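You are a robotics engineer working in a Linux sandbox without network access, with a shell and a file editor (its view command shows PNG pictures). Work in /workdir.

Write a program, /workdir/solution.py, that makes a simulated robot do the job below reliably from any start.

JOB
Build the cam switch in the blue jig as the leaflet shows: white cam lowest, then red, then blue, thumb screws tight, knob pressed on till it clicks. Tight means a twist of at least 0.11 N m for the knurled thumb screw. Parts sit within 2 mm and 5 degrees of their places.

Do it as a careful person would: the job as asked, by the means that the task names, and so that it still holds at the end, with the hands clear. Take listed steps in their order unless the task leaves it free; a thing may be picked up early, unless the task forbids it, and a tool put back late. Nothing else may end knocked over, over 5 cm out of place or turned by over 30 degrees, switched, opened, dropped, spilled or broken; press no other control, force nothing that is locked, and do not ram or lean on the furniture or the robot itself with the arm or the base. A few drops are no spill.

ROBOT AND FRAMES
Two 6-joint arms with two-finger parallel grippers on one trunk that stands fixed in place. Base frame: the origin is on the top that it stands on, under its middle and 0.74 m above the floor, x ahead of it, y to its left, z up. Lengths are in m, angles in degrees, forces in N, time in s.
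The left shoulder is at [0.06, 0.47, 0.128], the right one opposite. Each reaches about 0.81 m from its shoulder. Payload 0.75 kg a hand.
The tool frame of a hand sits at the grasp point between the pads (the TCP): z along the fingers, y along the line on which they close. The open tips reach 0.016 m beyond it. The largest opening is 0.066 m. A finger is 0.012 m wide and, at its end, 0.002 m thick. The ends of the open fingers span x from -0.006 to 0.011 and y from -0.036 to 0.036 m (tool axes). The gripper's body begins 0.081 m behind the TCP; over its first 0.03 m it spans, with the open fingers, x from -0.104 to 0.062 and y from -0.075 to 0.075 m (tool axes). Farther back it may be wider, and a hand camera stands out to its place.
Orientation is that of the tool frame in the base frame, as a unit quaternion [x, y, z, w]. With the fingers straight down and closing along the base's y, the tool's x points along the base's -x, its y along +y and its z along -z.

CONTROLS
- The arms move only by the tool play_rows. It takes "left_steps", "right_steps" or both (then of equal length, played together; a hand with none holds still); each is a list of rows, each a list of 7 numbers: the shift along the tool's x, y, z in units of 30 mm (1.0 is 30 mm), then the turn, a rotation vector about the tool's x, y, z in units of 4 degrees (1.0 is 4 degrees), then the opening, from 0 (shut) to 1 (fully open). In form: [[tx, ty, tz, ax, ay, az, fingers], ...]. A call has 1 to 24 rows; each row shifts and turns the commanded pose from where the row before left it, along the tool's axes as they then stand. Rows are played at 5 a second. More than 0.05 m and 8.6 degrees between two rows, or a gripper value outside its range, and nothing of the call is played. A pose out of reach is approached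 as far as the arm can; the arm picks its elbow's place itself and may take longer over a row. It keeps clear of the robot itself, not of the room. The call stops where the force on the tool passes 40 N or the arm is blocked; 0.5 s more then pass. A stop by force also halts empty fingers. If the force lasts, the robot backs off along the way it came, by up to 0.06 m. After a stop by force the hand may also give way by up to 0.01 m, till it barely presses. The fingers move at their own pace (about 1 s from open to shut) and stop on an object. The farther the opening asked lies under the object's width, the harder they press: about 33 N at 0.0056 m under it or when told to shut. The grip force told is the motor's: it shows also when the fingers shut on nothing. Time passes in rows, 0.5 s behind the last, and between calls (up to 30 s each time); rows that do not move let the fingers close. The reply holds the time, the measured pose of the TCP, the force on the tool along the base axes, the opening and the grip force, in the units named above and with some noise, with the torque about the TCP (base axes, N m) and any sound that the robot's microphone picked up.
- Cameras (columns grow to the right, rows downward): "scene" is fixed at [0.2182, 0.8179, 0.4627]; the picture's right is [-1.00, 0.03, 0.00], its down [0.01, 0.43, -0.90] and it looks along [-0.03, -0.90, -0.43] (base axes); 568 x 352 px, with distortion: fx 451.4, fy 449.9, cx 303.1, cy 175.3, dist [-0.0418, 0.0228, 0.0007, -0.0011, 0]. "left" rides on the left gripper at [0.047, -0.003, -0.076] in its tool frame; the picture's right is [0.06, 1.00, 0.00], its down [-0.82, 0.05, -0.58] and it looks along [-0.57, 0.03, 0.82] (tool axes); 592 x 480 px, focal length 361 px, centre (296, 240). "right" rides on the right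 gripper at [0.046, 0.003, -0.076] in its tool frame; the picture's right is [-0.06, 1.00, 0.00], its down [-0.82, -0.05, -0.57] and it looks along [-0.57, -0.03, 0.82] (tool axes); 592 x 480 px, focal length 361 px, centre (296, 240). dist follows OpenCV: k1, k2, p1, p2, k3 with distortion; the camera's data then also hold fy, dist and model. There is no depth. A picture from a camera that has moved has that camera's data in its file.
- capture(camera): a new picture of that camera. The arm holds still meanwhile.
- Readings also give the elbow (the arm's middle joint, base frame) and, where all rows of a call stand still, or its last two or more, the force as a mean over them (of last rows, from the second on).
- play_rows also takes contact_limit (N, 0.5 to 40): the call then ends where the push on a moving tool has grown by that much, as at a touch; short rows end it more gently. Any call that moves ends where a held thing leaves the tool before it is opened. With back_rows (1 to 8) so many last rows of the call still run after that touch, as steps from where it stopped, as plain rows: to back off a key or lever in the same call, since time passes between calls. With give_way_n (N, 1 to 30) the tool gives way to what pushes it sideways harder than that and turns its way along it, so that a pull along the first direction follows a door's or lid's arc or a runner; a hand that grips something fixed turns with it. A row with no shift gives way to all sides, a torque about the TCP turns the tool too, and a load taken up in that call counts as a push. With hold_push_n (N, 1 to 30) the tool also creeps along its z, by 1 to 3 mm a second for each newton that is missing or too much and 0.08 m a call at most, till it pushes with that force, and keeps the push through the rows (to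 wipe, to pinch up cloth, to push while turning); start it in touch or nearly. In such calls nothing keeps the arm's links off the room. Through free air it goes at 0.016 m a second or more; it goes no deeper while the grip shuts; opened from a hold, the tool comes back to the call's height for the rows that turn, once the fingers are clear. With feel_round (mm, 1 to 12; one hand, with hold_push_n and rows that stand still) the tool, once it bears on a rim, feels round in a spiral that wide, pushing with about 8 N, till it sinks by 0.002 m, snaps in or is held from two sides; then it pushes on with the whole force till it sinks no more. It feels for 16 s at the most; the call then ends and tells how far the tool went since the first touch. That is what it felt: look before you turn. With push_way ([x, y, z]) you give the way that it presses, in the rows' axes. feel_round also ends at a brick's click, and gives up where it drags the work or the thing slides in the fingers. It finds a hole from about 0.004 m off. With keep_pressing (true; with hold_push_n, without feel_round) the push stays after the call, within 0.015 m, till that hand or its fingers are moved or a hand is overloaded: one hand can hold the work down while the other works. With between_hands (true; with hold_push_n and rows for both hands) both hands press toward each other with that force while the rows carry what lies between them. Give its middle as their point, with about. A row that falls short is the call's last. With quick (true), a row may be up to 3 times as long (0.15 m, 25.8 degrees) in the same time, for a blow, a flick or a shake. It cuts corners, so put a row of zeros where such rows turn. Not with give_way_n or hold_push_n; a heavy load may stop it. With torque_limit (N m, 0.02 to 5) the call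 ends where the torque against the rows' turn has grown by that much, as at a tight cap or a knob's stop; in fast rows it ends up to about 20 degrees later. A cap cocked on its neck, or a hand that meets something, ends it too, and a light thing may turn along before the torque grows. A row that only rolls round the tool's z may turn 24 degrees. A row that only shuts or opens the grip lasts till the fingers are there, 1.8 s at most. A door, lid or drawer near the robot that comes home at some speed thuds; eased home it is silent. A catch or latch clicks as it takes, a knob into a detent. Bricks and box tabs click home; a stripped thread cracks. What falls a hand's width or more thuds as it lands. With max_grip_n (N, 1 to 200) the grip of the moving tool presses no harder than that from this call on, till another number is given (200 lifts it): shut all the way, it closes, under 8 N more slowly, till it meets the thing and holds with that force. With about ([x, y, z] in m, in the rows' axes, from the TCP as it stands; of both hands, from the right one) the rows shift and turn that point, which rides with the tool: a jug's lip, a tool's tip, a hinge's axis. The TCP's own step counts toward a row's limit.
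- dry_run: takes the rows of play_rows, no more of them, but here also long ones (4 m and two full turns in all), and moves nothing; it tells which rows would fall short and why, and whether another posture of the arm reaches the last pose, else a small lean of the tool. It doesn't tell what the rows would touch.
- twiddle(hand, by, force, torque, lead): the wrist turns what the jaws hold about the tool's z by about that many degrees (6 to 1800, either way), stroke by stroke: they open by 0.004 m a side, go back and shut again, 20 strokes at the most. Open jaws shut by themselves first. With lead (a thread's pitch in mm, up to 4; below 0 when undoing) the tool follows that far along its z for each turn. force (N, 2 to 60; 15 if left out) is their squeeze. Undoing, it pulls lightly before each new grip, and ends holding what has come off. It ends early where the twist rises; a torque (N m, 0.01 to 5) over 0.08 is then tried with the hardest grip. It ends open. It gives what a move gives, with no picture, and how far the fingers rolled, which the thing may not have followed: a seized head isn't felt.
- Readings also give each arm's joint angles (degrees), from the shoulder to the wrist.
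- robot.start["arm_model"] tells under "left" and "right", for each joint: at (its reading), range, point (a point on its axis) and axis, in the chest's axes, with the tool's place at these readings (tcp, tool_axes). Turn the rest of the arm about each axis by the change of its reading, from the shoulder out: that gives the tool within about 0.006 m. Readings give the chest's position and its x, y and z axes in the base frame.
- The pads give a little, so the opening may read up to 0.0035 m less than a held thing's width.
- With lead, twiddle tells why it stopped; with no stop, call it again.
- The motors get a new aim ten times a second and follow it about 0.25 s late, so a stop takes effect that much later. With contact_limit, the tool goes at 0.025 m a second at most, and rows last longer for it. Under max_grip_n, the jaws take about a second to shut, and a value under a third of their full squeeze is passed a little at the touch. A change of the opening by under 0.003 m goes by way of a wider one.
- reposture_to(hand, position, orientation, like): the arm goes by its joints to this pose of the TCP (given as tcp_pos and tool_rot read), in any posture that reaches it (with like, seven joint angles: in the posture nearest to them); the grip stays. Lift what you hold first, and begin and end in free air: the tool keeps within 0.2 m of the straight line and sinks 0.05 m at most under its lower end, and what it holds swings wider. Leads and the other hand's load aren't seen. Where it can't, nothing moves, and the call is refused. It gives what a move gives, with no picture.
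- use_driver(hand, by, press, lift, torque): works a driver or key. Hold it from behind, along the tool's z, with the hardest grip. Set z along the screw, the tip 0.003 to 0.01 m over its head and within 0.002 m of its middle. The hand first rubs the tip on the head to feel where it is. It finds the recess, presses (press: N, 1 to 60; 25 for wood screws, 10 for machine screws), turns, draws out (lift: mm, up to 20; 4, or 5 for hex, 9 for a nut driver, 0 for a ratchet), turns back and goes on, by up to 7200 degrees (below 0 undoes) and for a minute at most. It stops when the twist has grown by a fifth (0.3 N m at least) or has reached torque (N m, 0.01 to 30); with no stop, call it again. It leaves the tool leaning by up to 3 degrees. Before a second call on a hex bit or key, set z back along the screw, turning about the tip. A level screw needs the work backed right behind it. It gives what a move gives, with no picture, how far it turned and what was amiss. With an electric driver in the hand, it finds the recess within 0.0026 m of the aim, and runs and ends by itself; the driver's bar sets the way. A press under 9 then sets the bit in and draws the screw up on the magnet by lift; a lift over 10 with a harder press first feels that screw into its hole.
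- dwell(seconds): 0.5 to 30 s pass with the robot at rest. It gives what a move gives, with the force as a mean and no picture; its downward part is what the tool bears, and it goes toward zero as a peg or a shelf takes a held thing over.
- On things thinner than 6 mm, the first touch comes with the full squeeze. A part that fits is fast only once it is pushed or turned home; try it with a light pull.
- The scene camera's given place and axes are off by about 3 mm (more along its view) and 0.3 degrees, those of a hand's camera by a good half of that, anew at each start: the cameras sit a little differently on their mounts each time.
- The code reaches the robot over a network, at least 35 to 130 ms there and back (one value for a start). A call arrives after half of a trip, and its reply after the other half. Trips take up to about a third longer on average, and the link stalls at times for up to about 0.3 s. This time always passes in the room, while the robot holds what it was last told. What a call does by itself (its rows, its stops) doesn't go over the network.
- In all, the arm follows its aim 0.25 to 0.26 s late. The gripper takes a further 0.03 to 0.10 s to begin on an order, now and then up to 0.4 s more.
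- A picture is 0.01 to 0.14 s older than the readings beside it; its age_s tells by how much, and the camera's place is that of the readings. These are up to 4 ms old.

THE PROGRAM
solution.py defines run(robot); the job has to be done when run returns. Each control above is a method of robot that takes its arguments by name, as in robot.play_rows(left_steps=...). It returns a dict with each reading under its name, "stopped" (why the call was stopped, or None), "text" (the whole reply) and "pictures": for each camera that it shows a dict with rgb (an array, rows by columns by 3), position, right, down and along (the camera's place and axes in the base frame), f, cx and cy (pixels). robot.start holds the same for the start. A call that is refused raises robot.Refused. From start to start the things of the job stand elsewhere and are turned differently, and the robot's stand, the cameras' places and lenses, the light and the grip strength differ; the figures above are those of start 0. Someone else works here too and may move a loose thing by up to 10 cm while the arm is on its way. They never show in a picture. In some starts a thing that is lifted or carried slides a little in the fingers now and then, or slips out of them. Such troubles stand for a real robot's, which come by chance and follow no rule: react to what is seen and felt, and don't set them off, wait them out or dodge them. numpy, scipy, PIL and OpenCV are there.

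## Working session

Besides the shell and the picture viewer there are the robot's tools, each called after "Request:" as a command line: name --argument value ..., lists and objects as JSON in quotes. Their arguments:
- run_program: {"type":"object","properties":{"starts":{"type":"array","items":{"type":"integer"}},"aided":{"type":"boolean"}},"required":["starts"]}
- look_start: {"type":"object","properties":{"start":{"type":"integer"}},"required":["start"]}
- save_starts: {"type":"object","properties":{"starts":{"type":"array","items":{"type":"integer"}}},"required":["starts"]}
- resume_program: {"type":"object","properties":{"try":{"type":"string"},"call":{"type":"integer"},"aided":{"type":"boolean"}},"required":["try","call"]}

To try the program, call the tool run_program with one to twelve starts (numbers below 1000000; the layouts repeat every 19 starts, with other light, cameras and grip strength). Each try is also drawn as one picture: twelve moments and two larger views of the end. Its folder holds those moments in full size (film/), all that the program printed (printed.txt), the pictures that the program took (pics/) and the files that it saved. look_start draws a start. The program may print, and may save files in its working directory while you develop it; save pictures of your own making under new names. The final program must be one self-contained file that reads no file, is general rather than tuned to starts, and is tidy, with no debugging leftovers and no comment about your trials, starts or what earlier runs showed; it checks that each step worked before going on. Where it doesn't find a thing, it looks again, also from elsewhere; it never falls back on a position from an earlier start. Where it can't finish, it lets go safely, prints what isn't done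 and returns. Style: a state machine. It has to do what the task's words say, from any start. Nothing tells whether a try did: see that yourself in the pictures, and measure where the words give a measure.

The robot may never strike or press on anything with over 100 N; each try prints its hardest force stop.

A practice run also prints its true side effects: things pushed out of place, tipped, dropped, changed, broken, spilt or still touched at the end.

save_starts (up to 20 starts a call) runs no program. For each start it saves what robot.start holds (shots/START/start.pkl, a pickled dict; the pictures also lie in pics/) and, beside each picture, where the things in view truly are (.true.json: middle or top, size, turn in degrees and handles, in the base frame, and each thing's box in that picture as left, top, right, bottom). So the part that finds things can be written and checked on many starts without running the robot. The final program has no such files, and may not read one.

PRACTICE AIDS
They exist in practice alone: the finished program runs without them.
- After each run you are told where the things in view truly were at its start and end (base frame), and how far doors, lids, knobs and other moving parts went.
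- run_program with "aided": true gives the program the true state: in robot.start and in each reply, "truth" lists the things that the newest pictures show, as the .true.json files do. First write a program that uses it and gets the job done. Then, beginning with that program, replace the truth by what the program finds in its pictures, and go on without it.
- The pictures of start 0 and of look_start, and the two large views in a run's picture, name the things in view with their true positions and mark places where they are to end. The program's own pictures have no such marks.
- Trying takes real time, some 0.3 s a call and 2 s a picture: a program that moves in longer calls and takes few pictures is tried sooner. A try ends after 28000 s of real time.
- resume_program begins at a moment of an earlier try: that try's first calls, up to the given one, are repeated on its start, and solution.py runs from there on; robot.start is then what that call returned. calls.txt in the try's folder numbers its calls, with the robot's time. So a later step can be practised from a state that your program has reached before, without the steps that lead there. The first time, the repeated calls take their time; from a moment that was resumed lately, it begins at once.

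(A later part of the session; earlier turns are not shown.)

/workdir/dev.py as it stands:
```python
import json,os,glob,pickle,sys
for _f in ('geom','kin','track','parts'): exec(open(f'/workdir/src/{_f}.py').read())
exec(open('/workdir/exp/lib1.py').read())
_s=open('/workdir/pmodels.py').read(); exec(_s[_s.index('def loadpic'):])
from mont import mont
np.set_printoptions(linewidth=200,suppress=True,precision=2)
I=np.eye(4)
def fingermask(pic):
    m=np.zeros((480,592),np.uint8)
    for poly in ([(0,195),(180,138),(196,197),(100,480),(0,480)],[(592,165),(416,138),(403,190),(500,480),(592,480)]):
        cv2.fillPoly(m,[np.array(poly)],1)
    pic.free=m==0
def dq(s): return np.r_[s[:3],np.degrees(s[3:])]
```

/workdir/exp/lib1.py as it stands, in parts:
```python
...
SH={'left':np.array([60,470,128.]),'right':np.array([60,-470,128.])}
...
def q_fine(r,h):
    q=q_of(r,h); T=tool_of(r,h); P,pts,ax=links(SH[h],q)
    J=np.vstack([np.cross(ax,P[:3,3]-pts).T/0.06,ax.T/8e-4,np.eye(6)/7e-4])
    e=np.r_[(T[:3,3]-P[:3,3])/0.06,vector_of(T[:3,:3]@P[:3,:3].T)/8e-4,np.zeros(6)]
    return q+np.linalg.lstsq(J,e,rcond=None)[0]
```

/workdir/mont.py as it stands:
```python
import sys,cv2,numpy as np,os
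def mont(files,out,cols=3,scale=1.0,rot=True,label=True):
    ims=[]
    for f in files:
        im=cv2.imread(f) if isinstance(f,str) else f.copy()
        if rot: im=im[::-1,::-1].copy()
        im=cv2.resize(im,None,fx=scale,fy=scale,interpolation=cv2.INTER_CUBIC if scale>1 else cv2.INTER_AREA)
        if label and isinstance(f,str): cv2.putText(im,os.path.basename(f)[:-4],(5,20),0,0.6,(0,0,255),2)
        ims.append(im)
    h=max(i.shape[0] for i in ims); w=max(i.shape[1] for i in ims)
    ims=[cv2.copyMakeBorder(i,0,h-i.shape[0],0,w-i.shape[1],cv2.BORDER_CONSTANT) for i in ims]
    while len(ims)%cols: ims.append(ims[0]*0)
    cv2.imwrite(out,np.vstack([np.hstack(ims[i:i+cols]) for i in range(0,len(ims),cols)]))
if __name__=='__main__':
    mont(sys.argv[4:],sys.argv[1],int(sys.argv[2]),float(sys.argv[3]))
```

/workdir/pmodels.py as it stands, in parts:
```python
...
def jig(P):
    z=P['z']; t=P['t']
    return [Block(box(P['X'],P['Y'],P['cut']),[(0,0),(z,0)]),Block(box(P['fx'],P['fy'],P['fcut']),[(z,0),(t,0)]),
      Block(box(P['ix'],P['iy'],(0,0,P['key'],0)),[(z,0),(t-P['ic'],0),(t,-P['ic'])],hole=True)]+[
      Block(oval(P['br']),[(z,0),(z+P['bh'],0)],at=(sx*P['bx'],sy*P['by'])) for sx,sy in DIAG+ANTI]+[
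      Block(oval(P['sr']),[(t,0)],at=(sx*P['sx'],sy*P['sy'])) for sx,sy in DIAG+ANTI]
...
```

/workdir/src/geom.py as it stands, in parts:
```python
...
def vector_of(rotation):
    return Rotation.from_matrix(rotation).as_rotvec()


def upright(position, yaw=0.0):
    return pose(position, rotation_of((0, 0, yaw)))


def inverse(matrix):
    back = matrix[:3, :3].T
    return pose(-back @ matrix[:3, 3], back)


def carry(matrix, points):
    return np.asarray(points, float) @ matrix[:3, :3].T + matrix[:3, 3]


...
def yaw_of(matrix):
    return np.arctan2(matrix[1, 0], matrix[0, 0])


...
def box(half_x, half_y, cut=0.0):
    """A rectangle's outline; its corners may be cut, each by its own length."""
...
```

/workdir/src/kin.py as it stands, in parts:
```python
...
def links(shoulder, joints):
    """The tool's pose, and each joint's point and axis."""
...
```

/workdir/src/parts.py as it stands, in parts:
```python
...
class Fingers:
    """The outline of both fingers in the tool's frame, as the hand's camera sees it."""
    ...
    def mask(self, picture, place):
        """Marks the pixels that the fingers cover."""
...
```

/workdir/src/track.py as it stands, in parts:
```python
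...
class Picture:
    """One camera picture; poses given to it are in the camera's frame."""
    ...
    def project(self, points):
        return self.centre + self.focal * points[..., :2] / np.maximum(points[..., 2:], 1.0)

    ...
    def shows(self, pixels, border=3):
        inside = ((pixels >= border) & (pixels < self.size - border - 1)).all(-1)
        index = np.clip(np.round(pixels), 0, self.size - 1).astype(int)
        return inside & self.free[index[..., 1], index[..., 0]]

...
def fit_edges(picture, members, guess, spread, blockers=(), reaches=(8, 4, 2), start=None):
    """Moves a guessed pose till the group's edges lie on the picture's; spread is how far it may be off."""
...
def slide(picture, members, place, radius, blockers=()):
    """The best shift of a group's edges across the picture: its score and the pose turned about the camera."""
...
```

Request:
run_program --starts '[0,1,2,3,4,5,6,7,8,10,11,13]'

```text
start 0: the program ran to its end; ended at 36 s after 41 calls; force stops 0; side effects: none; picture: runs/009_start0/film.png
truly, at the start (base frame, m): switch foot middle [0.183, -0.086, 0.014], turned 89.0 degrees; contact deck middle [0.175, -0.185, 0.012], turned 73.0 degrees; white cam middle [0.254, 0.0, 0.013], turned 81.0 degrees; contact bridge middle [0.204, -0.018, 0.007], turned 70.0 degrees; contact bridge middle [0.262, 0.074, 0.007], turned 55.0 degrees; contact deck middle [0.087, -0.296, 0.012], turned 94.0 degrees; red cam middle [0.303, 0.023, 0.013], turned 92.0 degrees; contact bridge middle [0.199, 0.116, 0.007], turned 118.0 degrees; contact bridge middle [0.186, 0.174, 0.007], turned 83.0 degrees; contact deck middle [0.001, -0.157, 0.012], turned 82.0 degrees; blue cam middle [0.313, 0.126, 0.013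], turned -177.0 degrees; contact bridge middle [0.142, 0.166, 0.007], turned 109.0 degrees; contact bridge middle [0.153, 0.248, 0.007], turned 54.0 degrees; detent housing middle [0.296, -0.182, 0.01], turned 75.0 degrees; star wheel middle [0.295, 0.268, 0.02], turned 87.0 degrees; front plate middle [-0.022, -0.256, 0.007], turned 86.0 degrees
truly, at the end (base frame, m): switch foot middle [0.183, -0.086, 0.014], turned 89.0 degrees; contact deck middle [0.175, -0.185, 0.012], turned 73.0 degrees; white cam middle [0.254, 0.0, 0.013], turned 81.0 degrees; contact bridge middle [0.204, -0.018, 0.007], turned 70.0 degrees; contact bridge middle [0.262, 0.074, 0.007], turned 55.0 degrees; contact deck middle [0.087, -0.296, 0.012], turned 94.0 degrees; red cam middle [0.303, 0.023, 0.013], turned 92.0 degrees; contact bridge middle [0.199, 0.116, 0.007], turned 118.0 degrees; contact bridge middle [0.186, 0.174, 0.007], turned 83.0 degrees; contact deck middle [0.001, -0.157, 0.012], turned 82.0 degrees; blue cam middle [0.313, 0.126, 0.013], turned -177.0 degrees; contact bridge middle [0.142, 0.166, 0.007], turned 109.0 degrees; contact bridge middle [0.153, 0.248, 0.007], turned 54.0 degrees; detent housing middle [0.296, -0.182, 0.01], turned 75.0 degrees; star wheel middle [0.295, 0.268, 0.02], turned 87.0 degrees; front plate middle [-0.022, -0.256, 0.007], turned 86.0 degrees
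jig [108. -28.   0.]

start 1: the program ran to its end; ended at 37 s after 41 calls; force stops 0; side effects: none; picture: runs/009_start1/film.png
truly, at the start (base frame, m): switch foot middle [0.254, -0.042, 0.014], turned 83.0 degrees; contact deck middle [0.239, -0.136, 0.012], turned 100.0 degrees; white cam middle [0.308, 0.056, 0.013], turned 78.0 degrees; contact bridge middle [0.168, 0.012, 0.007], turned 122.0 degrees; contact bridge middle [0.213, 0.03, 0.007], turned 92.0 degrees; contact deck middle [0.166, -0.295, 0.012], turned 101.0 degrees; red cam middle [0.175, 0.119, 0.013], turned 27.0 degrees; contact bridge middle [0.229, 0.165, 0.007], turned 72.0 degrees; contact bridge middle [0.174, 0.07, 0.007], turned 101.0 degrees; contact deck middle [-0.029, -0.194, 0.012], turned 96.0 degrees; blue cam middle [0.247, 0.246, 0.013], turned 166.0 degrees; contact bridge middle [0.183, 0.251, 0.007], turned 91.0 degrees; contact bridge middle [0.165, 0.215, 0.007], turned 111.0 degrees; detent housing middle [0.28, -0.235, 0.01], turned 88.0 degrees; star wheel middle [0.303, 0.3, 0.02], turned 76.0 degrees; front plate middle [0.038, -0.285, 0.007], turned 54.0 degrees
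truly, at the end (base frame, m): switch foot middle [0.254, -0.042, 0.014], turned 83.0 degrees; contact deck middle [0.239, -0.136, 0.012], turned 100.0 degrees; white cam middle [0.308, 0.056, 0.013], turned 78.0 degrees; contact bridge middle [0.168, 0.012, 0.007], turned 122.0 degrees; contact bridge middle [0.213, 0.03, 0.007], turned 92.0 degrees; contact deck middle [0.166, -0.295, 0.012], turned 101.0 degrees; red cam middle [0.175, 0.119, 0.013], turned 27.0 degrees; contact bridge middle [0.229, 0.165, 0.007], turned 72.0 degrees; contact bridge middle [0.174, 0.07, 0.007], turned 101.0 degrees; contact deck middle [-0.029, -0.194, 0.012], turned 96.0 degrees; blue cam middle [0.247, 0.246, 0.013], turned 166.0 degrees; contact bridge middle [0.183, 0.251, 0.007], turned 91.0 degrees; contact bridge middle [0.165, 0.215, 0.007], turned 111.0 degrees; detent housing middle [0.28, -0.235, 0.01], turned 88.0 degrees; star wheel middle [0.303, 0.3, 0.02], turned 76.0 degrees; front plate middle [0.038, -0.285, 0.007], turned 54.0 degrees
jig [ 92. -26.   0.]

start 2: the program ran to its end; ended at 38 s after 41 calls; force stops 0; side effects: none; picture: runs/009_start2/film.png
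truly, at the start (base frame, m): switch foot middle [0.262, -0.069, 0.014], turned 126.0 degrees; contact deck middle [0.148, -0.14, 0.012], turned 101.0 degrees; white cam middle [0.174, 0.021, 0.013], turned 133.0 degrees; contact bridge middle [0.256, 0.048, 0.007], turned 101.0 degrees; contact bridge middle [0.115, 0.1, 0.007], turned 104.0 degrees; contact deck middle [0.144, -0.28, 0.012], turned 62.0 degrees; red cam middle [0.297, 0.102, 0.013], turned 60.0 degrees; contact bridge middle [0.216, 0.152, 0.007], turned 138.0 degrees; contact bridge middle [0.113, 0.162, 0.007], turned 93.0 degrees; contact deck middle [0.057, -0.146, 0.012], turned 110.0 degrees; blue cam middle [0.295, 0.17, 0.013], turned 144.0 degrees; contact bridge middle [0.21, 0.241, 0.007], turned 69.0 degrees; contact bridge middle [0.151, 0.221, 0.007], turned 101.0 degrees; detent housing middle [0.3, -0.263, 0.01], turned 72.0 degrees; star wheel middle [0.267, 0.296, 0.02], turned 135.0 degrees; front plate middle [0.008, -0.31, 0.007], turned 116.0 degrees
truly, at the end (base frame, m): switch foot middle [0.262, -0.069, 0.014], turned 126.0 degrees; contact deck middle [0.148, -0.14, 0.012], turned 101.0 degrees; white cam middle [0.174, 0.021, 0.013], turned 133.0 degrees; contact bridge middle [0.256, 0.048, 0.007], turned 101.0 degrees; contact bridge middle [0.115, 0.1, 0.007], turned 104.0 degrees; contact deck middle [0.144, -0.28, 0.012], turned 62.0 degrees; red cam middle [0.297, 0.102, 0.013], turned 60.0 degrees; contact bridge middle [0.216, 0.152, 0.007], turned 138.0 degrees; contact bridge middle [0.113, 0.162, 0.007], turned 93.0 degrees; contact deck middle [0.057, -0.146, 0.012], turned 110.0 degrees; blue cam middle [0.295, 0.17, 0.013], turned 144.0 degrees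; contact bridge middle [0.21, 0.241, 0.007], turned 69.0 degrees; contact bridge middle [0.151, 0.221, 0.007], turned 101.0 degrees; detent housing middle [0.3, -0.263, 0.01], turned 72.0 degrees; star wheel middle [0.267, 0.296, 0.02], turned 135.0 degrees; front plate middle [0.008, -0.31, 0.007], turned 116.0 degrees
jig [122. -26.   0.]

start 3: the program ran to its end; ended at 36 s after 41 calls; force stops 0; side effects: none; picture: runs/009_start3/film.png
truly, at the start (base frame, m): switch foot middle [0.048, 0.156, 0.014], turned -68.0 degrees; contact deck middle [0.15, 0.199, 0.012], turned -97.0 degrees; white cam middle [-0.008, -0.083, 0.013], turned -102.0 degrees; contact bridge middle [0.259, -0.071, 0.007], turned -121.0 degrees; contact deck middle [0.128, 0.306, 0.012], turned -66.0 degrees; red cam middle [0.121, -0.033, 0.013], turned -97.0 degrees; contact bridge middle [0.169, -0.084, 0.007], turned -119.0 degrees; contact deck middle [0.251, 0.122, 0.012], turned -50.0 degrees; blue cam middle [-0.018, -0.13, 0.013], turned -36.0 degrees; detent housing middle [0.036, 0.286, 0.01], turned -73.0 degrees; star wheel middle [0.05, -0.28, 0.02], turned -54.0 degrees; front plate middle [0.237, 0.262, 0.007], turned -96.0 degrees; dial ring middle [0.207, -0.31, 0.005], turned -79.0 degrees; knurled thumb screw middle [0.251, -0.121, 0.054], turned -90.0 degrees; knurled thumb screw middle [0.251, -0.169, 0.054], turned -90.0 degrees; bar knob middle [0.308, -0.278, 0.014], turned -57.0 degrees
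truly, at the end (base frame, m): switch foot middle [0.048, 0.156, 0.014], turned -68.0 degrees; contact deck middle [0.15, 0.199, 0.012], turned -97.0 degrees; white cam middle [-0.008, -0.083, 0.013], turned -102.0 degrees; contact bridge middle [0.259, -0.071, 0.007], turned -121.0 degrees; contact deck middle [0.128, 0.306, 0.012], turned -66.0 degrees; red cam middle [0.121, -0.033, 0.013], turned -97.0 degrees; contact bridge middle [0.169, -0.084, 0.007], turned -119.0 degrees; contact bridge middle [0.064, -0.071, 0.007], turned -58.0 degrees; contact deck middle [0.251, 0.122, 0.012], turned -50.0 degrees; blue cam middle [-0.018, -0.13, 0.013], turned -36.0 degrees; contact bridge middle [0.197, -0.251, 0.007], turned -83.0 degrees; contact bridge middle [0.134, -0.17, 0.007], turned -88.0 degrees; detent housing middle [0.036, 0.286, 0.01], turned -73.0 degrees; star wheel middle [0.05, -0.28, 0.02], turned -54.0 degrees; front plate middle [0.237, 0.262, 0.007], turned -96.0 degrees; dial ring middle [0.207, -0.31, 0.005], turned -79.0 degrees
jig [190.  16.   0.]

start 4: the program ran to its end; ended at 37 s after 41 calls; force stops 0; side effects: none; picture: runs/009_start4/film.png
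truly, at the start (base frame, m): switch foot middle [0.259, -0.061, 0.014], turned 117.0 degrees; contact deck middle [0.227, -0.171, 0.012], turned 113.0 degrees; white cam middle [0.151, 0.054, 0.013], turned 108.0 degrees; contact bridge middle [0.264, 0.101, 0.007], turned 62.0 degrees; contact bridge middle [0.159, 0.11, 0.007], turned 103.0 degrees; contact deck middle [0.146, -0.315, 0.012], turned 63.0 degrees; red cam middle [0.277, 0.171, 0.013], turned 90.0 degrees; contact bridge middle [0.216, 0.102, 0.007], turned 86.0 degrees; contact bridge middle [0.044, 0.063, 0.007], turned 82.0 degrees; contact deck middle [0.014, -0.142, 0.012], turned 99.0 degrees; blue cam middle [0.223, 0.256, 0.013], turned -169.0 degrees; contact bridge middle [0.188, 0.143, 0.007], turned 112.0 degrees; contact bridge middle [0.12, 0.239, 0.007], turned 70.0 degrees; detent housing middle [0.237, -0.302, 0.01], turned 102.0 degrees; star wheel middle [0.271, 0.29, 0.02], turned 87.0 degrees; front plate middle [-0.056, -0.243, 0.007], turned 78.0 degrees
truly, at the end (base frame, m): switch foot middle [0.259, -0.061, 0.014], turned 117.0 degrees; contact deck middle [0.227, -0.171, 0.012], turned 113.0 degrees; white cam middle [0.151, 0.054, 0.013], turned 108.0 degrees; contact bridge middle [0.264, 0.101, 0.007], turned 62.0 degrees; contact bridge middle [0.159, 0.11, 0.007], turned 103.0 degrees; contact deck middle [0.146, -0.315, 0.012], turned 63.0 degrees; red cam middle [0.277, 0.171, 0.013], turned 90.0 degrees; contact bridge middle [0.216, 0.102, 0.007], turned 86.0 degrees; contact bridge middle [0.044, 0.063, 0.007], turned 82.0 degrees; contact deck middle [0.014, -0.142, 0.012], turned 99.0 degrees; blue cam middle [0.223, 0.256, 0.013], turned -169.0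 degrees; contact bridge middle [0.188, 0.143, 0.007], turned 112.0 degrees; contact bridge middle [0.12, 0.239, 0.007], turned 70.0 degrees; detent housing middle [0.237, -0.302, 0.01], turned 102.0 degrees; star wheel middle [0.271, 0.29, 0.02], turned 87.0 degrees; front plate middle [-0.056, -0.243, 0.007], turned 78.0 degrees
jig [100.   0.   0.]

start 5: the program ran to its end; ended at 38 s after 41 calls; force stops 0; side effects: none; picture: runs/009_start5/film.png
truly, at the start (base frame, m): switch foot middle [0.116, 0.0, 0.014], turned -94.0 degrees; contact deck middle [0.062, 0.118, 0.012], turned -87.0 degrees; white cam middle [0.061, -0.071, 0.013], turned -82.0 degrees; contact bridge middle [0.056, -0.138, 0.007], turned -49.0 degrees; contact bridge middle [0.189, -0.114, 0.007], turned -70.0 degrees; contact deck middle [0.156, 0.223, 0.012], turned -97.0 degrees; red cam middle [0.01, -0.101, 0.013], turned -125.0 degrees; contact bridge middle [0.149, -0.179, 0.007], turned -105.0 degrees; contact bridge middle [0.134, -0.096, 0.007], turned -88.0 degrees; contact deck middle [0.215, 0.067, 0.012], turned -90.0 degrees; blue cam middle [-0.012, -0.198, 0.013], turned 12.0 degrees; contact bridge middle [0.081, -0.199, 0.007], turned -81.0 degrees; contact bridge middle [0.178, -0.217, 0.007], turned -75.0 degrees; detent housing middle [0.061, 0.276, 0.01], turned -117.0 degrees; star wheel middle [0.064, -0.315, 0.02], turned -101.0 degrees; front plate middle [0.263, 0.286, 0.007], turned -123.0 degrees
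truly, at the end (base frame, m): switch foot middle [0.116, 0.0, 0.014], turned -94.0 degrees; contact deck middle [0.062, 0.118, 0.012], turned -87.0 degrees; white cam middle [0.061, -0.071, 0.013], turned -82.0 degrees; contact bridge middle [0.056, -0.138, 0.007], turned -49.0 degrees; contact bridge middle [0.189, -0.114, 0.007], turned -70.0 degrees; contact deck middle [0.156, 0.223, 0.012], turned -97.0 degrees; red cam middle [0.01, -0.101, 0.013], turned -125.0 degrees; contact bridge middle [0.149, -0.179, 0.007], turned -105.0 degrees; contact bridge middle [0.134, -0.096, 0.007], turned -88.0 degrees; contact deck middle [0.215, 0.067, 0.012], turned -90.0 degrees; blue cam middle [-0.012, -0.198, 0.013], turned 12.0 degrees; contact bridge middle [0.081, -0.199, 0.007], turned -81.0 degrees; contact bridge middle [0.178, -0.217, 0.007], turned -75.0 degrees; detent housing middle [0.061, 0.276, 0.01], turned -117.0 degrees; star wheel middle [0.064, -0.315, 0.02], turned -101.0 degrees; front plate middle [0.263, 0.286, 0.007], turned -123.0 degrees
jig [182. -18.   0.]

start 6: the program ran to its end; ended at 38 s after 41 calls; force stops 0; side effects: none; picture: runs/009_start6/film.png
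truly, at the start (base frame, m): switch foot middle [0.287, -0.039, 0.014], turned 91.0 degrees; contact deck middle [0.236, -0.149, 0.012], turned 82.0 degrees; white cam middle [0.173, -0.042, 0.013], turned 123.0 degrees; contact bridge middle [0.189, 0.067, 0.007], turned 102.0 degrees; contact bridge middle [0.17, 0.113, 0.007], turned 57.0 degrees; contact deck middle [0.171, -0.234, 0.012], turned 87.0 degrees; red cam middle [0.173, 0.022, 0.013], turned 85.0 degrees; contact bridge middle [0.285, 0.108, 0.007], turned 78.0 degrees; contact bridge middle [0.259, 0.031, 0.007], turned 70.0 degrees; contact deck middle [-0.002, -0.169, 0.012], turned 67.0 degrees; blue cam middle [0.154, 0.181, 0.013], turned 133.0 degrees; contact bridge middle [0.233, 0.129, 0.007], turned 86.0 degrees; contact bridge middle [0.058, 0.246, 0.007], turned 90.0 degrees; detent housing middle [0.278, -0.247, 0.01], turned 60.0 degrees; star wheel middle [0.317, 0.271, 0.02], turned 127.0 degrees; front plate middle [0.041, -0.296, 0.007], turned 51.0 degrees
truly, at the end (base frame, m): switch foot middle [0.287, -0.039, 0.014], turned 91.0 degrees; contact deck middle [0.236, -0.149, 0.012], turned 82.0 degrees; white cam middle [0.173, -0.042, 0.013], turned 123.0 degrees; contact bridge middle [0.189, 0.067, 0.007], turned 102.0 degrees; contact bridge middle [0.17, 0.113, 0.007], turned 57.0 degrees; contact deck middle [0.171, -0.234, 0.012], turned 87.0 degrees; red cam middle [0.173, 0.022, 0.013], turned 85.0 degrees; contact bridge middle [0.285, 0.108, 0.007], turned 78.0 degrees; contact bridge middle [0.259, 0.031, 0.007], turned 70.0 degrees; contact deck middle [-0.002, -0.169, 0.012], turned 67.0 degrees; blue cam middle [0.154, 0.181, 0.013], turned 133.0 degrees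; contact bridge middle [0.233, 0.129, 0.007], turned 86.0 degrees; contact bridge middle [0.058, 0.246, 0.007], turned 90.0 degrees; detent housing middle [0.278, -0.247, 0.01], turned 60.0 degrees; star wheel middle [0.317, 0.271, 0.02], turned 127.0 degrees; front plate middle [0.041, -0.296, 0.007], turned 51.0 degrees
jig [130. -48.   0.]

start 7: the program ran to its end; ended at 35 s after 41 calls; force stops 0; side effects: none; picture: runs/009_start7/film.png
truly, at the start (base frame, m): switch foot middle [0.291, -0.092, 0.014], turned 106.0 degrees; contact deck middle [0.156, -0.167, 0.012], turned 117.0 degrees; white cam middle [0.306, 0.078, 0.013], turned 130.0 degrees; contact bridge middle [0.124, 0.069, 0.007], turned 94.0 degrees; contact bridge middle [0.189, 0.012, 0.007], turned 115.0 degrees; contact deck middle [0.17, -0.27, 0.012], turned 90.0 degrees; red cam middle [0.306, 0.124, 0.013], turned 68.0 degrees; contact bridge middle [0.159, 0.118, 0.007], turned 95.0 degrees; contact bridge middle [0.189, 0.173, 0.007], turned 82.0 degrees; contact deck middle [0.041, -0.201, 0.012], turned 60.0 degrees; blue cam middle [0.179, 0.225, 0.013], turned -169.0 degrees; contact bridge middle [0.226, 0.251, 0.007], turned 86.0 degrees; contact bridge middle [0.234, 0.09, 0.007], turned 94.0 degrees; detent housing middle [0.283, -0.229, 0.01], turned 122.0 degrees; star wheel middle [0.284, 0.292, 0.02], turned 89.0 degrees; front plate middle [0.048, -0.342, 0.007], turned 100.0 degrees
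truly, at the end (base frame, m): switch foot middle [0.291, -0.092, 0.014], turned 106.0 degrees; contact deck middle [0.156, -0.167, 0.012], turned 117.0 degrees; white cam middle [0.306, 0.078, 0.013], turned 130.0 degrees; contact bridge middle [0.124, 0.069, 0.007], turned 94.0 degrees; contact bridge middle [0.189, 0.012, 0.007], turned 115.0 degrees; contact deck middle [0.17, -0.27, 0.012], turned 90.0 degrees; red cam middle [0.306, 0.124, 0.013], turned 68.0 degrees; contact bridge middle [0.159, 0.118, 0.007], turned 95.0 degrees; contact bridge middle [0.189, 0.173, 0.007], turned 82.0 degrees; contact deck middle [0.041, -0.201, 0.012], turned 60.0 degrees; blue cam middle [0.179, 0.225, 0.013], turned -169.0 degrees; contact bridge middle [0.226, 0.251, 0.007], turned 86.0 degrees; contact bridge middle [0.234, 0.09, 0.007], turned 94.0 degrees; detent housing middle [0.283, -0.229, 0.01], turned 122.0 degrees; star wheel middle [0.284, 0.292, 0.02], turned 89.0 degrees; front plate middle [0.048, -0.342, 0.007], turned 100.0 degrees
jig [118. -10.   0.]

start 8: the program ran to its end; ended at 38 s after 41 calls; force stops 0; side effects: none; picture: runs/009_start8/film.png
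truly, at the start (base frame, m): switch foot middle [0.258, -0.082, 0.014], turned 123.0 degrees; contact deck middle [0.14, -0.159, 0.012], turned 93.0 degrees; white cam middle [0.31, 0.051, 0.013], turned 104.0 degrees; contact bridge middle [0.093, 0.075, 0.007], turned 106.0 degrees; contact bridge middle [0.199, 0.088, 0.007], turned 112.0 degrees; contact deck middle [0.073, -0.302, 0.012], turned 88.0 degrees; red cam middle [0.309, 0.142, 0.013], turned 67.0 degrees; contact bridge middle [0.165, 0.12, 0.007], turned 101.0 degrees; contact bridge middle [0.249, 0.062, 0.007], turned 117.0 degrees; contact deck middle [0.017, -0.139, 0.012], turned 102.0 degrees; blue cam middle [0.299, 0.229, 0.013], turned 126.0 degrees; contact bridge middle [0.149, 0.181, 0.007], turned 117.0 degrees; contact bridge middle [0.213, 0.139, 0.007], turned 114.0 degrees; detent housing middle [0.285, -0.28, 0.01], turned 106.0 degrees; star wheel middle [0.317, 0.294, 0.02], turned 129.0 degrees; front plate middle [-0.022, -0.282, 0.007], turned 82.0 degrees
truly, at the end (base frame, m): switch foot middle [0.258, -0.082, 0.014], turned 123.0 degrees; contact deck middle [0.14, -0.159, 0.012], turned 93.0 degrees; white cam middle [0.31, 0.051, 0.013], turned 104.0 degrees; contact bridge middle [0.093, 0.075, 0.007], turned 106.0 degrees; contact bridge middle [0.199, 0.088, 0.007], turned 112.0 degrees; contact deck middle [0.073, -0.302, 0.012], turned 88.0 degrees; red cam middle [0.309, 0.142, 0.013], turned 67.0 degrees; contact bridge middle [0.165, 0.12, 0.007], turned 101.0 degrees; contact bridge middle [0.249, 0.062, 0.007], turned 117.0 degrees; contact deck middle [0.017, -0.139, 0.012], turned 102.0 degrees; blue cam middle [0.299, 0.229, 0.013], turned 126.0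 degrees; contact bridge middle [0.149, 0.181, 0.007], turned 117.0 degrees; contact bridge middle [0.213, 0.139, 0.007], turned 114.0 degrees; detent housing middle [0.285, -0.28, 0.01], turned 106.0 degrees; star wheel middle [0.317, 0.294, 0.02], turned 129.0 degrees; front plate middle [-0.022, -0.282, 0.007], turned 82.0 degrees
jig [110. -30.   0.]

start 10: the program ran to its end; ended at 39 s after 41 calls; force stops 0; side effects: none; picture: runs/009_start10/film.png
truly, at the start (base frame, m): switch foot middle [0.038, 0.14, 0.014], turned -113.0 degrees; contact deck middle [0.151, 0.158, 0.012], turned -120.0 degrees; white cam middle [0.071, -0.041, 0.013], turned -39.0 degrees; contact bridge middle [0.205, -0.075, 0.007], turned -114.0 degrees; contact bridge middle [0.154, -0.101, 0.007], turned -110.0 degrees; contact deck middle [0.135, 0.293, 0.012], turned -85.0 degrees; red cam middle [0.16, -0.162, 0.013], turned -143.0 degrees; contact bridge middle [0.119, -0.047, 0.007], turned -56.0 degrees; contact bridge middle [0.032, -0.086, 0.007], turned -85.0 degrees; contact deck middle [0.269, 0.119, 0.012], turned -70.0 degrees; blue cam middle [0.022, -0.187, 0.013], turned -53.0 degrees; contact bridge middle [0.078, -0.236, 0.007], turned -81.0 degrees; contact bridge middle [0.103, -0.152, 0.007], turned -66.0 degrees; detent housing middle [0.037, 0.28, 0.01], turned -102.0 degrees; star wheel middle [-0.014, -0.267, 0.02], turned -67.0 degrees; front plate middle [0.343, 0.31, 0.007], turned -90.0 degrees
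truly, at the end (base frame, m): switch foot middle [0.038, 0.14, 0.014], turned -113.0 degrees; contact deck middle [0.151, 0.158, 0.012], turned -120.0 degrees; white cam middle [0.071, -0.041, 0.013], turned -39.0 degrees; contact bridge middle [0.205, -0.075, 0.007], turned -114.0 degrees; contact bridge middle [0.154, -0.101, 0.007], turned -110.0 degrees; contact deck middle [0.135, 0.293, 0.012], turned -85.0 degrees; red cam middle [0.16, -0.162, 0.013], turned -143.0 degrees; contact bridge middle [0.119, -0.047, 0.007], turned -56.0 degrees; contact bridge middle [0.032, -0.086, 0.007], turned -85.0 degrees; contact deck middle [0.269, 0.119, 0.012], turned -70.0 degrees; blue cam middle [0.022, -0.187, 0.013], turned -53.0 degrees; contact bridge middle [0.078, -0.236, 0.007], turned -81.0 degrees; contact bridge middle [0.103, -0.152, 0.007], turned -66.0 degrees; detent housing middle [0.037, 0.28, 0.01], turned -102.0 degrees; star wheel middle [-0.014, -0.267, 0.02], turned -67.0 degrees; front plate middle [0.343, 0.31, 0.007], turned -90.0 degrees
jig [164.  26.   0.]

start 11: the program ran to its end; ended at 35 s after 41 calls; force stops 0; side effects: none; picture: runs/009_start11/film.png
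truly, at the start (base frame, m): switch foot middle [0.081, 0.083, 0.014], turned -80.0 degrees; contact deck middle [0.163, 0.183, 0.012], turned -84.0 degrees; white cam middle [0.117, 0.004, 0.013], turned -41.0 degrees; contact bridge middle [0.087, -0.068, 0.007], turned -62.0 degrees; contact bridge middle [0.156, -0.067, 0.007], turned -80.0 degrees; contact deck middle [0.16, 0.295, 0.012], turned -120.0 degrees; red cam middle [-0.01, -0.158, 0.013], turned -137.0 degrees; contact bridge middle [0.099, -0.169, 0.007], turned -107.0 degrees; contact bridge middle [0.069, -0.134, 0.007], turned -125.0 degrees; contact deck middle [0.342, 0.12, 0.012], turned -65.0 degrees; blue cam middle [0.14, -0.119, 0.013], turned -8.0 degrees; contact bridge middle [0.081, -0.249, 0.007], turned -75.0 degrees; contact bridge middle [0.269, -0.211, 0.007], turned -84.0 degrees; detent housing middle [0.056, 0.282, 0.01], turned -96.0 degrees; star wheel middle [-0.015, -0.268, 0.02], turned -99.0 degrees; front plate middle [0.331, 0.226, 0.007], turned -69.0 degrees
truly, at the end (base frame, m): switch foot middle [0.081, 0.083, 0.014], turned -80.0 degrees; contact deck middle [0.163, 0.183, 0.012], turned -84.0 degrees; white cam middle [0.117, 0.004, 0.013], turned -41.0 degrees; contact bridge middle [0.087, -0.068, 0.007], turned -62.0 degrees; contact bridge middle [0.156, -0.067, 0.007], turned -80.0 degrees; contact deck middle [0.16, 0.295, 0.012], turned -120.0 degrees; red cam middle [-0.01, -0.158, 0.013], turned -137.0 degrees; contact bridge middle [0.099, -0.169, 0.007], turned -107.0 degrees; contact bridge middle [0.069, -0.134, 0.007], turned -125.0 degrees; contact deck middle [0.342, 0.12, 0.012], turned -65.0 degrees; blue cam middle [0.14, -0.119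, 0.013], turned -8.0 degrees; contact bridge middle [0.081, -0.249, 0.007], turned -75.0 degrees; contact bridge middle [0.269, -0.211, 0.007], turned -84.0 degrees; detent housing middle [0.056, 0.282, 0.01], turned -96.0 degrees; star wheel middle [-0.015, -0.268, 0.02], turned -99.0 degrees; front plate middle [0.331, 0.226, 0.007], turned -69.0 degrees
jig [168.  14.   0.]

start 13: the program ran to its end; ended at 37 s after 41 calls; force stops 0; side effects: none; picture: runs/009_start13/film.png
truly, at the start (base frame, m): switch foot middle [0.066, 0.11, 0.014], turned -77.0 degrees; contact deck middle [0.04, 0.208, 0.012], turned -93.0 degrees; white cam middle [0.136, 0.076, 0.013], turned -93.0 degrees; contact bridge middle [-0.015, 0.084, 0.007], turned -90.0 degrees; contact bridge middle [0.213, -0.003, 0.007], turned -77.0 degrees; contact deck middle [0.142, 0.357, 0.012], turned -104.0 degrees; red cam middle [0.037, -0.095, 0.013], turned -103.0 degrees; contact bridge middle [0.162, -0.004, 0.007], turned -70.0 degrees; contact bridge middle [0.095, -0.022, 0.007], turned -76.0 degrees; contact deck middle [0.225, 0.192, 0.012], turned -105.0 degrees; blue cam middle [0.11, -0.075, 0.013], turned 12.0 degrees; contact bridge middle [0.159, -0.047, 0.007], turned -80.0 degrees; contact bridge middle [0.099, -0.168, 0.007], turned -98.0 degrees; detent housing middle [-0.002, 0.337, 0.01], turned -101.0 degrees; star wheel middle [0.023, -0.22, 0.02], turned -42.0 degrees; front plate middle [0.239, 0.374, 0.007], turned -116.0 degrees
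truly, at the end (base frame, m): switch foot middle [0.066, 0.11, 0.014], turned -77.0 degrees; contact deck middle [0.04, 0.208, 0.012], turned -93.0 degrees; white cam middle [0.136, 0.076, 0.013], turned -93.0 degrees; contact bridge middle [-0.015, 0.084, 0.007], turned -90.0 degrees; contact bridge middle [0.213, -0.003, 0.007], turned -77.0 degrees; contact deck middle [0.142, 0.357, 0.012], turned -104.0 degrees; red cam middle [0.037, -0.095, 0.013], turned -103.0 degrees; contact bridge middle [0.162, -0.004, 0.007], turned -70.0 degrees; contact bridge middle [0.095, -0.022, 0.007], turned -76.0 degrees; contact deck middle [0.225, 0.192, 0.012], turned -105.0 degrees; blue cam middle [0.11, -0.075, 0.013], turned 12.0 degrees; contact bridge middle [0.159, -0.047, 0.007], turned -80.0 degrees; contact bridge middle [0.099, -0.168, 0.007], turned -98.0 degrees; detent housing middle [-0.002, 0.337, 0.01], turned -101.0 degrees; star wheel middle [0.023, -0.22, 0.02], turned -42.0 degrees; front plate middle [0.239, 0.374, 0.007], turned -116.0 degrees
jig [176.  68.   0.]
```

```bash
cd /workdir; ls runs; for d in runs/009*; do echo $d; cat $d/printed.txt | head -5; done
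```

```text
002_start1
003_start10
004_start10
005_start0
005_start10
006_start0
007_start10
008_start10
009_start0
009_start1
009_start10
009_start11
009_start13
009_start2
009_start3
009_start4
009_start5
009_start6
009_start7
009_start8
runs/009_start0
jig [108. -28.   0.]
runs/009_start1
jig [ 92. -26.   0.]
runs/009_start10
jig [164.  26.   0.]
runs/009_start11
jig [168.  14.   0.]
runs/009_start13
jig [176.  68.   0.]
runs/009_start2
jig [122. -26.   0.]
runs/009_start3
jig [190.  16.   0.]
runs/009_start4
jig [100.   0.   0.]
runs/009_start5
jig [182. -18.   0.]
runs/009_start6
jig [130. -48.   0.]
runs/009_start7
jig [118. -10.   0.]
runs/009_start8
jig [110. -30.   0.]
```

```bash
cd /workdir; python3 mont.py v/a.png 4 0.8 $(ls runs/009_start4/pics/*.png | grep -v 000_ | head -12)
```

```text
(no output)
```

View /workdir/v/a.png

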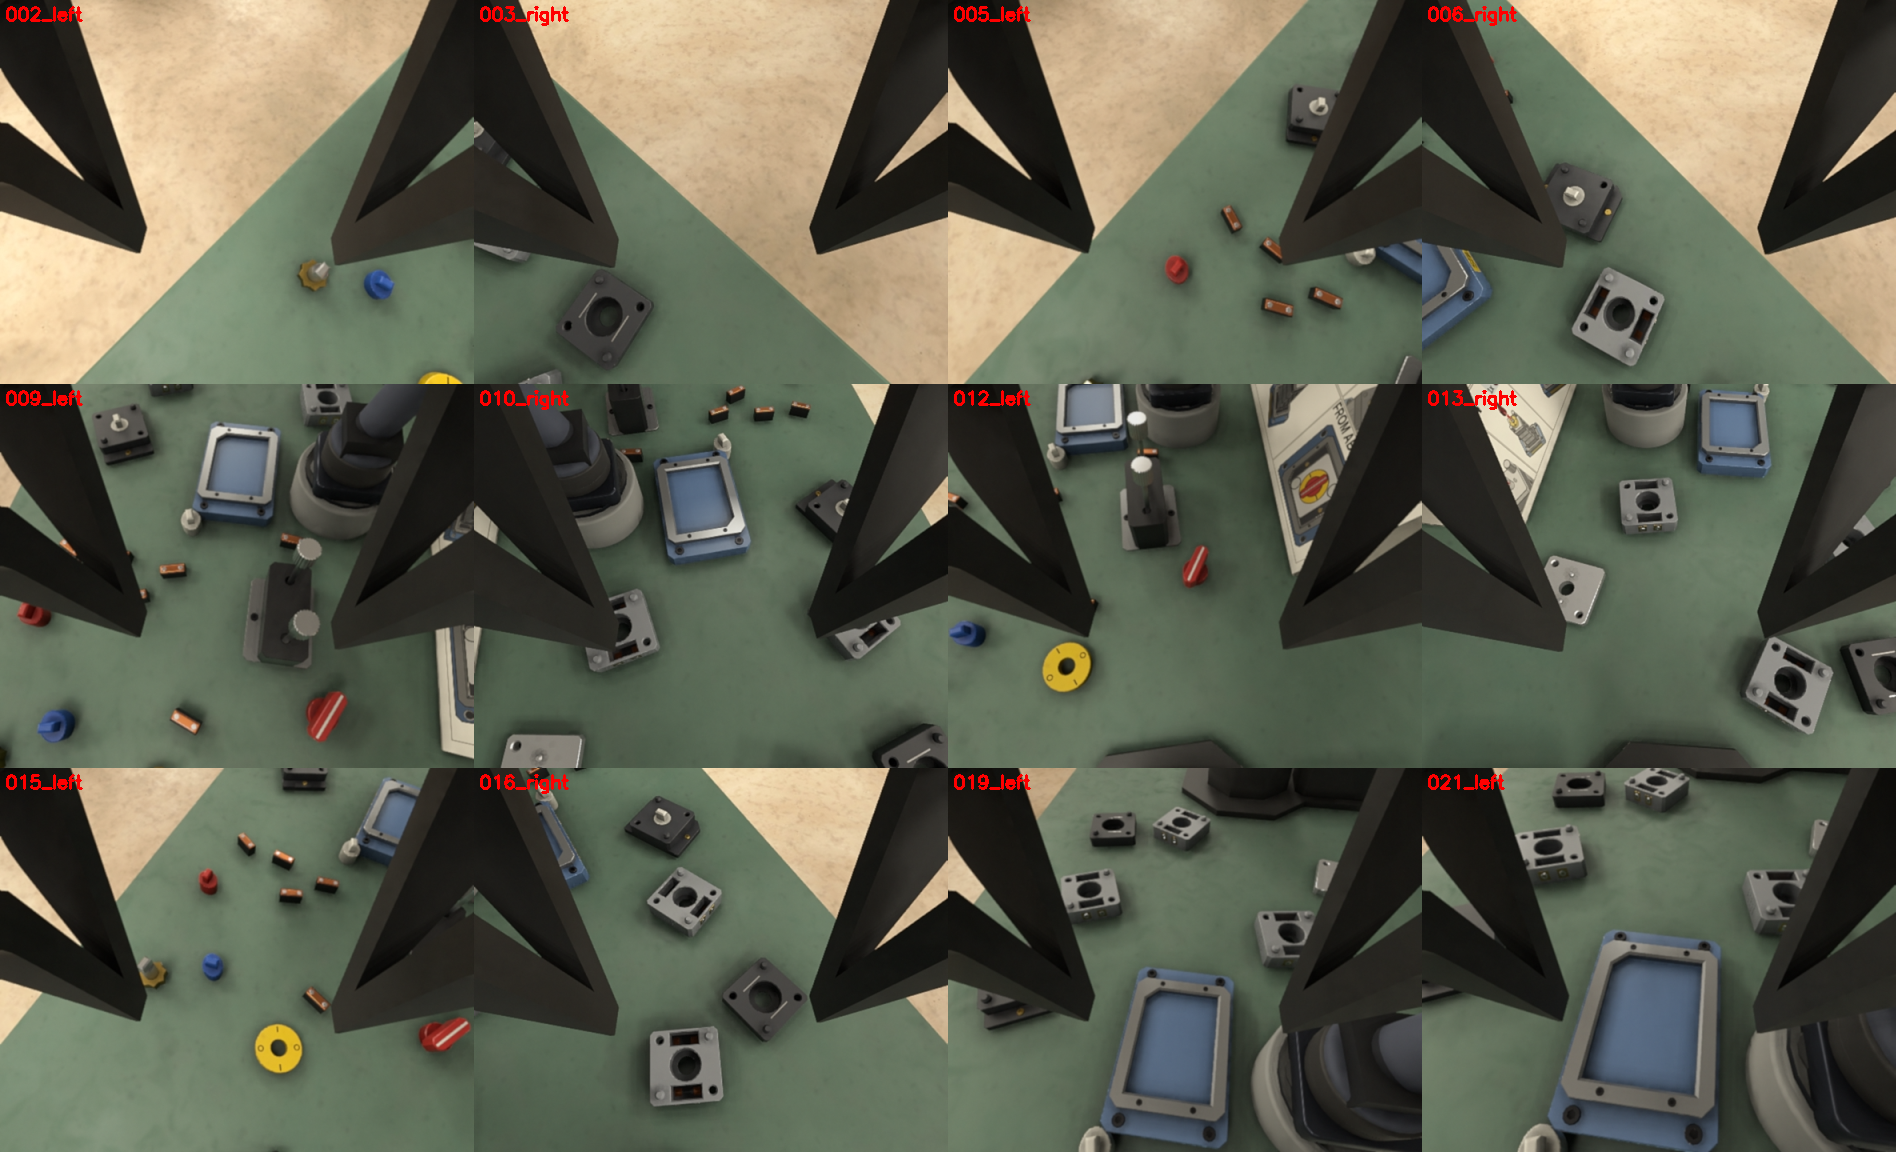

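```bash
cd /workdir && cat >> dev.py <<'EOF'
def shots_of(run):
    """(hand, picture, joints, mount, told mount, reading) for each capture of a logged run"""
    L=pickle.load(open(run+'/log.pkl','rb')); st=L[0][2]; out=[]; M={}; MT={}; r=st
    for h in ('left','right'):
        pic=Picture(st['pictures'][h]); MT[h]=inverse(links(SH[h],q_fine(st,h))[0])@pic.told; F=Fingers(st[h+'_gripper_width']*1000)
        _,pl=slide(pic,[(F,I)],inverse(MT[h]),20)
        M[h]=inverse(fit_edges(pic,[(F,I)],inverse(MT[h]),np.array([1.2,1.2,2.2,.002,.002,.002]),start=pl,reaches=(12,8,4,2)).place)
    for name,k,rep,cmd in L[1:]:
        if 'left_tcp_pos' in rep: r=rep
        if name=='capture' and k['camera']!='scene':
            h=k['camera']; pic=Picture(rep['pictures'][h]); Fingers(r[h+'_gripper_width']*1000).mask(pic,inverse(M[h]))
            out.append((h,pic,q_fine(r,h),M[h],MT[h],r,cmd[h]))
    return out
def truth_of(s):
    th={}
    for f in glob.glob(f'/workdir/shots/{s%19}/pics/*.true.json'):
        for t in json.load(open(f))['things']: th[(t['name'],tuple(t['centre']))]=t
    NM={'switch foot':'foot','contact deck':'deck','contact bridge':'bridge','detent housing':'housing','front plate':'plate','bar knob':'knob','knurled thumb screw':'screw'}
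    return [(NM.get(t['name'],t['name']),upright((t['centre'][0]*1000,t['centre'][1]*1000,0),np.radians(t['yaw']))) for t in th.values()]
EOF
cat > _b.py <<'EOF'
from dev import *
import re,time
R={}
for s in map(int,sys.argv[2:]):
    run=f'runs/009_start{s}'; S=shots_of(run); c=np.array(re.findall(r'-?\d+\.',open(run+'/printed.txt').read())[:3],float)
    J=[(SHAPES['jig'],I)]; obs=[]; jig=None; t0=time.time()
    for i in list(range(10,22))+list(range(10)):
        h,pic,q,M,MT,r,cmd=S[i]; C=links(SH[h],q)[0]@M
        if i in (10,16):
            c_=[slide(pic,J,inverse(C)@upright(c,np.radians(y0+y)),60) for y0 in (90,-90) for y in range(-24,25,4)]
            c_.sort(key=lambda x:-x[0])
            f=max((fit_edges(pic,J,p,np.array([9,9,9,.08,.08,.08]),reaches=(10,6,4,2)) for _,p in c_[:6]),key=lambda f:f.score)
        else:
            g=inverse(C)@jig[h]; _,p=slide(pic,J,g,25)
            f=fit_edges(pic,J,p,np.array([9,9,9,.05,.05,.05]),reaches=(8,4,2,2))
        if i==10: jig={}
        if i>=10: jig[h]=C@f.place
        if f.count>100 and f.score>.5: obs.append((h,'jig',q,M,f.place,f.information,f.score,i,None,cmd))
        if i>=10: print(s,i,h,'%.2f'%f.score,int(f.count),(C@f.place)[:3,3],np.degrees(vector_of((C@f.place)[:3,:3]@upright((0,0,0),-yaw_of(C@f.place))[:3,:3]))[:2],np.degrees(yaw_of(C@f.place)).round(1))
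        for n,P in truth_of(s):
            if n in ('deck','housing','plate') and i<10:
                g=inverse(C)@P; m=[(SHAPES[n],I)]
                if g[2,3]<10 or not pic.shows(pic.project(carry(g,box(29,29)@np.eye(2,3)))).all(): continue
                _,p=slide(pic,m,g,22); f=fit_edges(pic,m,p,np.array([9,9,9,.05,.05,.05]),reaches=(6,4,2,2))
                if f.score>.55: obs.append((h,n,q,M,f.place,f.information,f.score,i,P,cmd))
    R[s]=obs; print(len(obs),time.time()-t0)
pickle.dump(R,open(sys.argv[1],'wb'))
EOF
python3 _b.py /tmp/o1.pkl 0 1 2 3 4 5 > /tmp/o1.txt & python3 _b.py /tmp/o2.pkl 6 7 8 10 11 13 > /tmp/o2.txt; wait; head -52 /tmp/o1.txt
```

```text
0 10 left 0.91 847 [132.62 -14.31  -5.26] [ 2.15 -5.37] 90.7
0 11 left 0.94 823 [127.4  -15.65  -5.21] [ 2.4  -5.23] 90.0
0 12 left 0.87 793 [122.77 -16.85  -4.74] [ 2.21 -4.84] 89.4
0 13 left 0.89 970 [124.47 -12.62  -7.84] [ 2.82 -4.6 ] 89.5
0 14 left 0.93 820 [127.16 -17.9   -3.12] [ 1.65 -5.05] 89.9
0 15 left 0.93 834 [130.69 -14.5   -5.06] [ 2.35 -5.31] 90.4
0 16 right 0.88 1078 [103.91 -19.83   1.69] [0.4  1.68] 89.7
0 17 right 0.89 1029 [105.77 -19.83   1.9 ] [0.57 1.67] 89.4
0 18 right 0.89 960 [107.22 -20.34   2.36] [0.43 1.65] 89.2
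0 19 right 0.91 1062 [106.07 -20.96   1.26] [0.34 1.67] 89.4
0 20 right 0.89 1019 [105.9  -19.28   2.99] [0.43 1.76] 89.4
0 21 right 0.90 1052 [104.7  -19.77   2.03] [0.48 1.6 ] 89.6
26 6.975439071655273
1 10 left 0.92 920 [102.6  -21.17  -0.35] [-0.46  2.02] 88.6
1 11 left 0.87 906 [104.53 -20.57   0.13] [-0.39  2.29] 89.0
1 12 left 0.87 782 [106.92 -20.03   0.41] [-0.49  2.07] 89.3
1 13 left 0.91 980 [105.66 -22.23   1.3 ] [-1.    2.09] 89.1
1 14 left 0.92 862 [104.96 -19.33  -1.13] [-0.22  1.92] 88.9
1 15 left 0.90 920 [103.11 -20.87  -0.12] [-0.5   2.19] 88.7
1 16 right 0.79 863 [113.45 -28.91  -7.98] [-1.99 -0.04] 93.0
1 17 right 0.89 916 [114.18 -27.91  -7.49] [-1.68 -0.19] 92.9
1 18 right 0.86 808 [114.78 -27.36  -7.29] [-1.72 -0.18] 92.8
1 19 right 0.84 835 [115.39 -29.32  -8.  ] [-2.36 -0.56] 92.6
1 20 right 0.90 997 [114.19 -26.91  -7.54] [-1.42 -0.44] 92.9
1 21 right 0.83 955 [113.34 -28.21  -7.85] [-1.81 -0.15] 93.0
28 6.195283889770508
2 10 left 0.93 818 [109.54 -17.11   0.71] [0.53 0.26] 89.7
2 11 left 0.92 766 [109.91 -17.75   1.34] [0.51 0.57] 89.7
2 12 left 0.88 656 [110.26 -18.46   1.89] [0.67 0.64] 89.8
2 13 left 0.90 873 [109.88 -18.11   1.69] [0.35 0.58] 89.7
2 14 left 0.88 847 [110.09 -17.46   1.32] [0.33 0.4 ] 89.9
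2 15 left 0.93 807 [109.58 -17.4    1.19] [0.5  0.48] 89.7
2 16 right 0.87 1046 [111.23 -19.15   3.65] [0.4  0.08] 88.0
2 17 right 0.87 961 [110.68 -18.07   4.38] [0.39 0.28] 88.0
2 18 right 0.80 891 [110.13 -17.33   4.07] [0.33 0.16] 88.0
2 19 right 0.83 1047 [110.58 -16.87   4.35] [0.93 0.27] 87.9
2 20 right 0.89 931 [110.3  -18.71   3.82] [0.04 0.23] 88.1
2 21 right 0.89 1032 [111.31 -18.72   3.49] [ 0.44 -0.01] 87.8
26 6.257438898086548
3 10 left 0.84 895 [192.58  22.92  -2.2 ] [ 0.88 -0.25] -88.6
3 11 left 0.82 871 [191.99  22.48  -1.75] [ 0.8 -0.4] -88.7
3 12 left 0.87 797 [191.99  21.93  -1.46] [ 0.54 -0.33] -88.8
3 13 left 0.87 996 [191.3   23.09  -2.29] [1.01 0.17] -88.8
3 14 left 0.90 838 [192.45  21.99  -1.79] [ 0.5 -0.5] -88.7
3 15 left 0.85 874 [192.35  22.95  -1.84] [ 0.92 -0.37] -88.5
3 16 right 0.81 990 [189.5   16.32  -5.39] [-0.35  0.8 ] -90.5
3 17 right 0.85 949 [190.27  16.41  -4.91] [-0.46  0.63] -90.6
3 18 right 0.89 886 [191.04  16.32  -4.52] [-0.74  0.39] -90.7
3 19 right 0.86 922 [190.57  16.26  -5.39] [-0.6   0.21] -90.8
3 20 right 0.89 1053 [190.11  16.46  -4.5 ] [-0.67  0.79] -90.7
3 21 right 0.83 960 [189.84  16.35  -5.47] [-0.37  0.75] -90.5
27 6.345346689224243
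```

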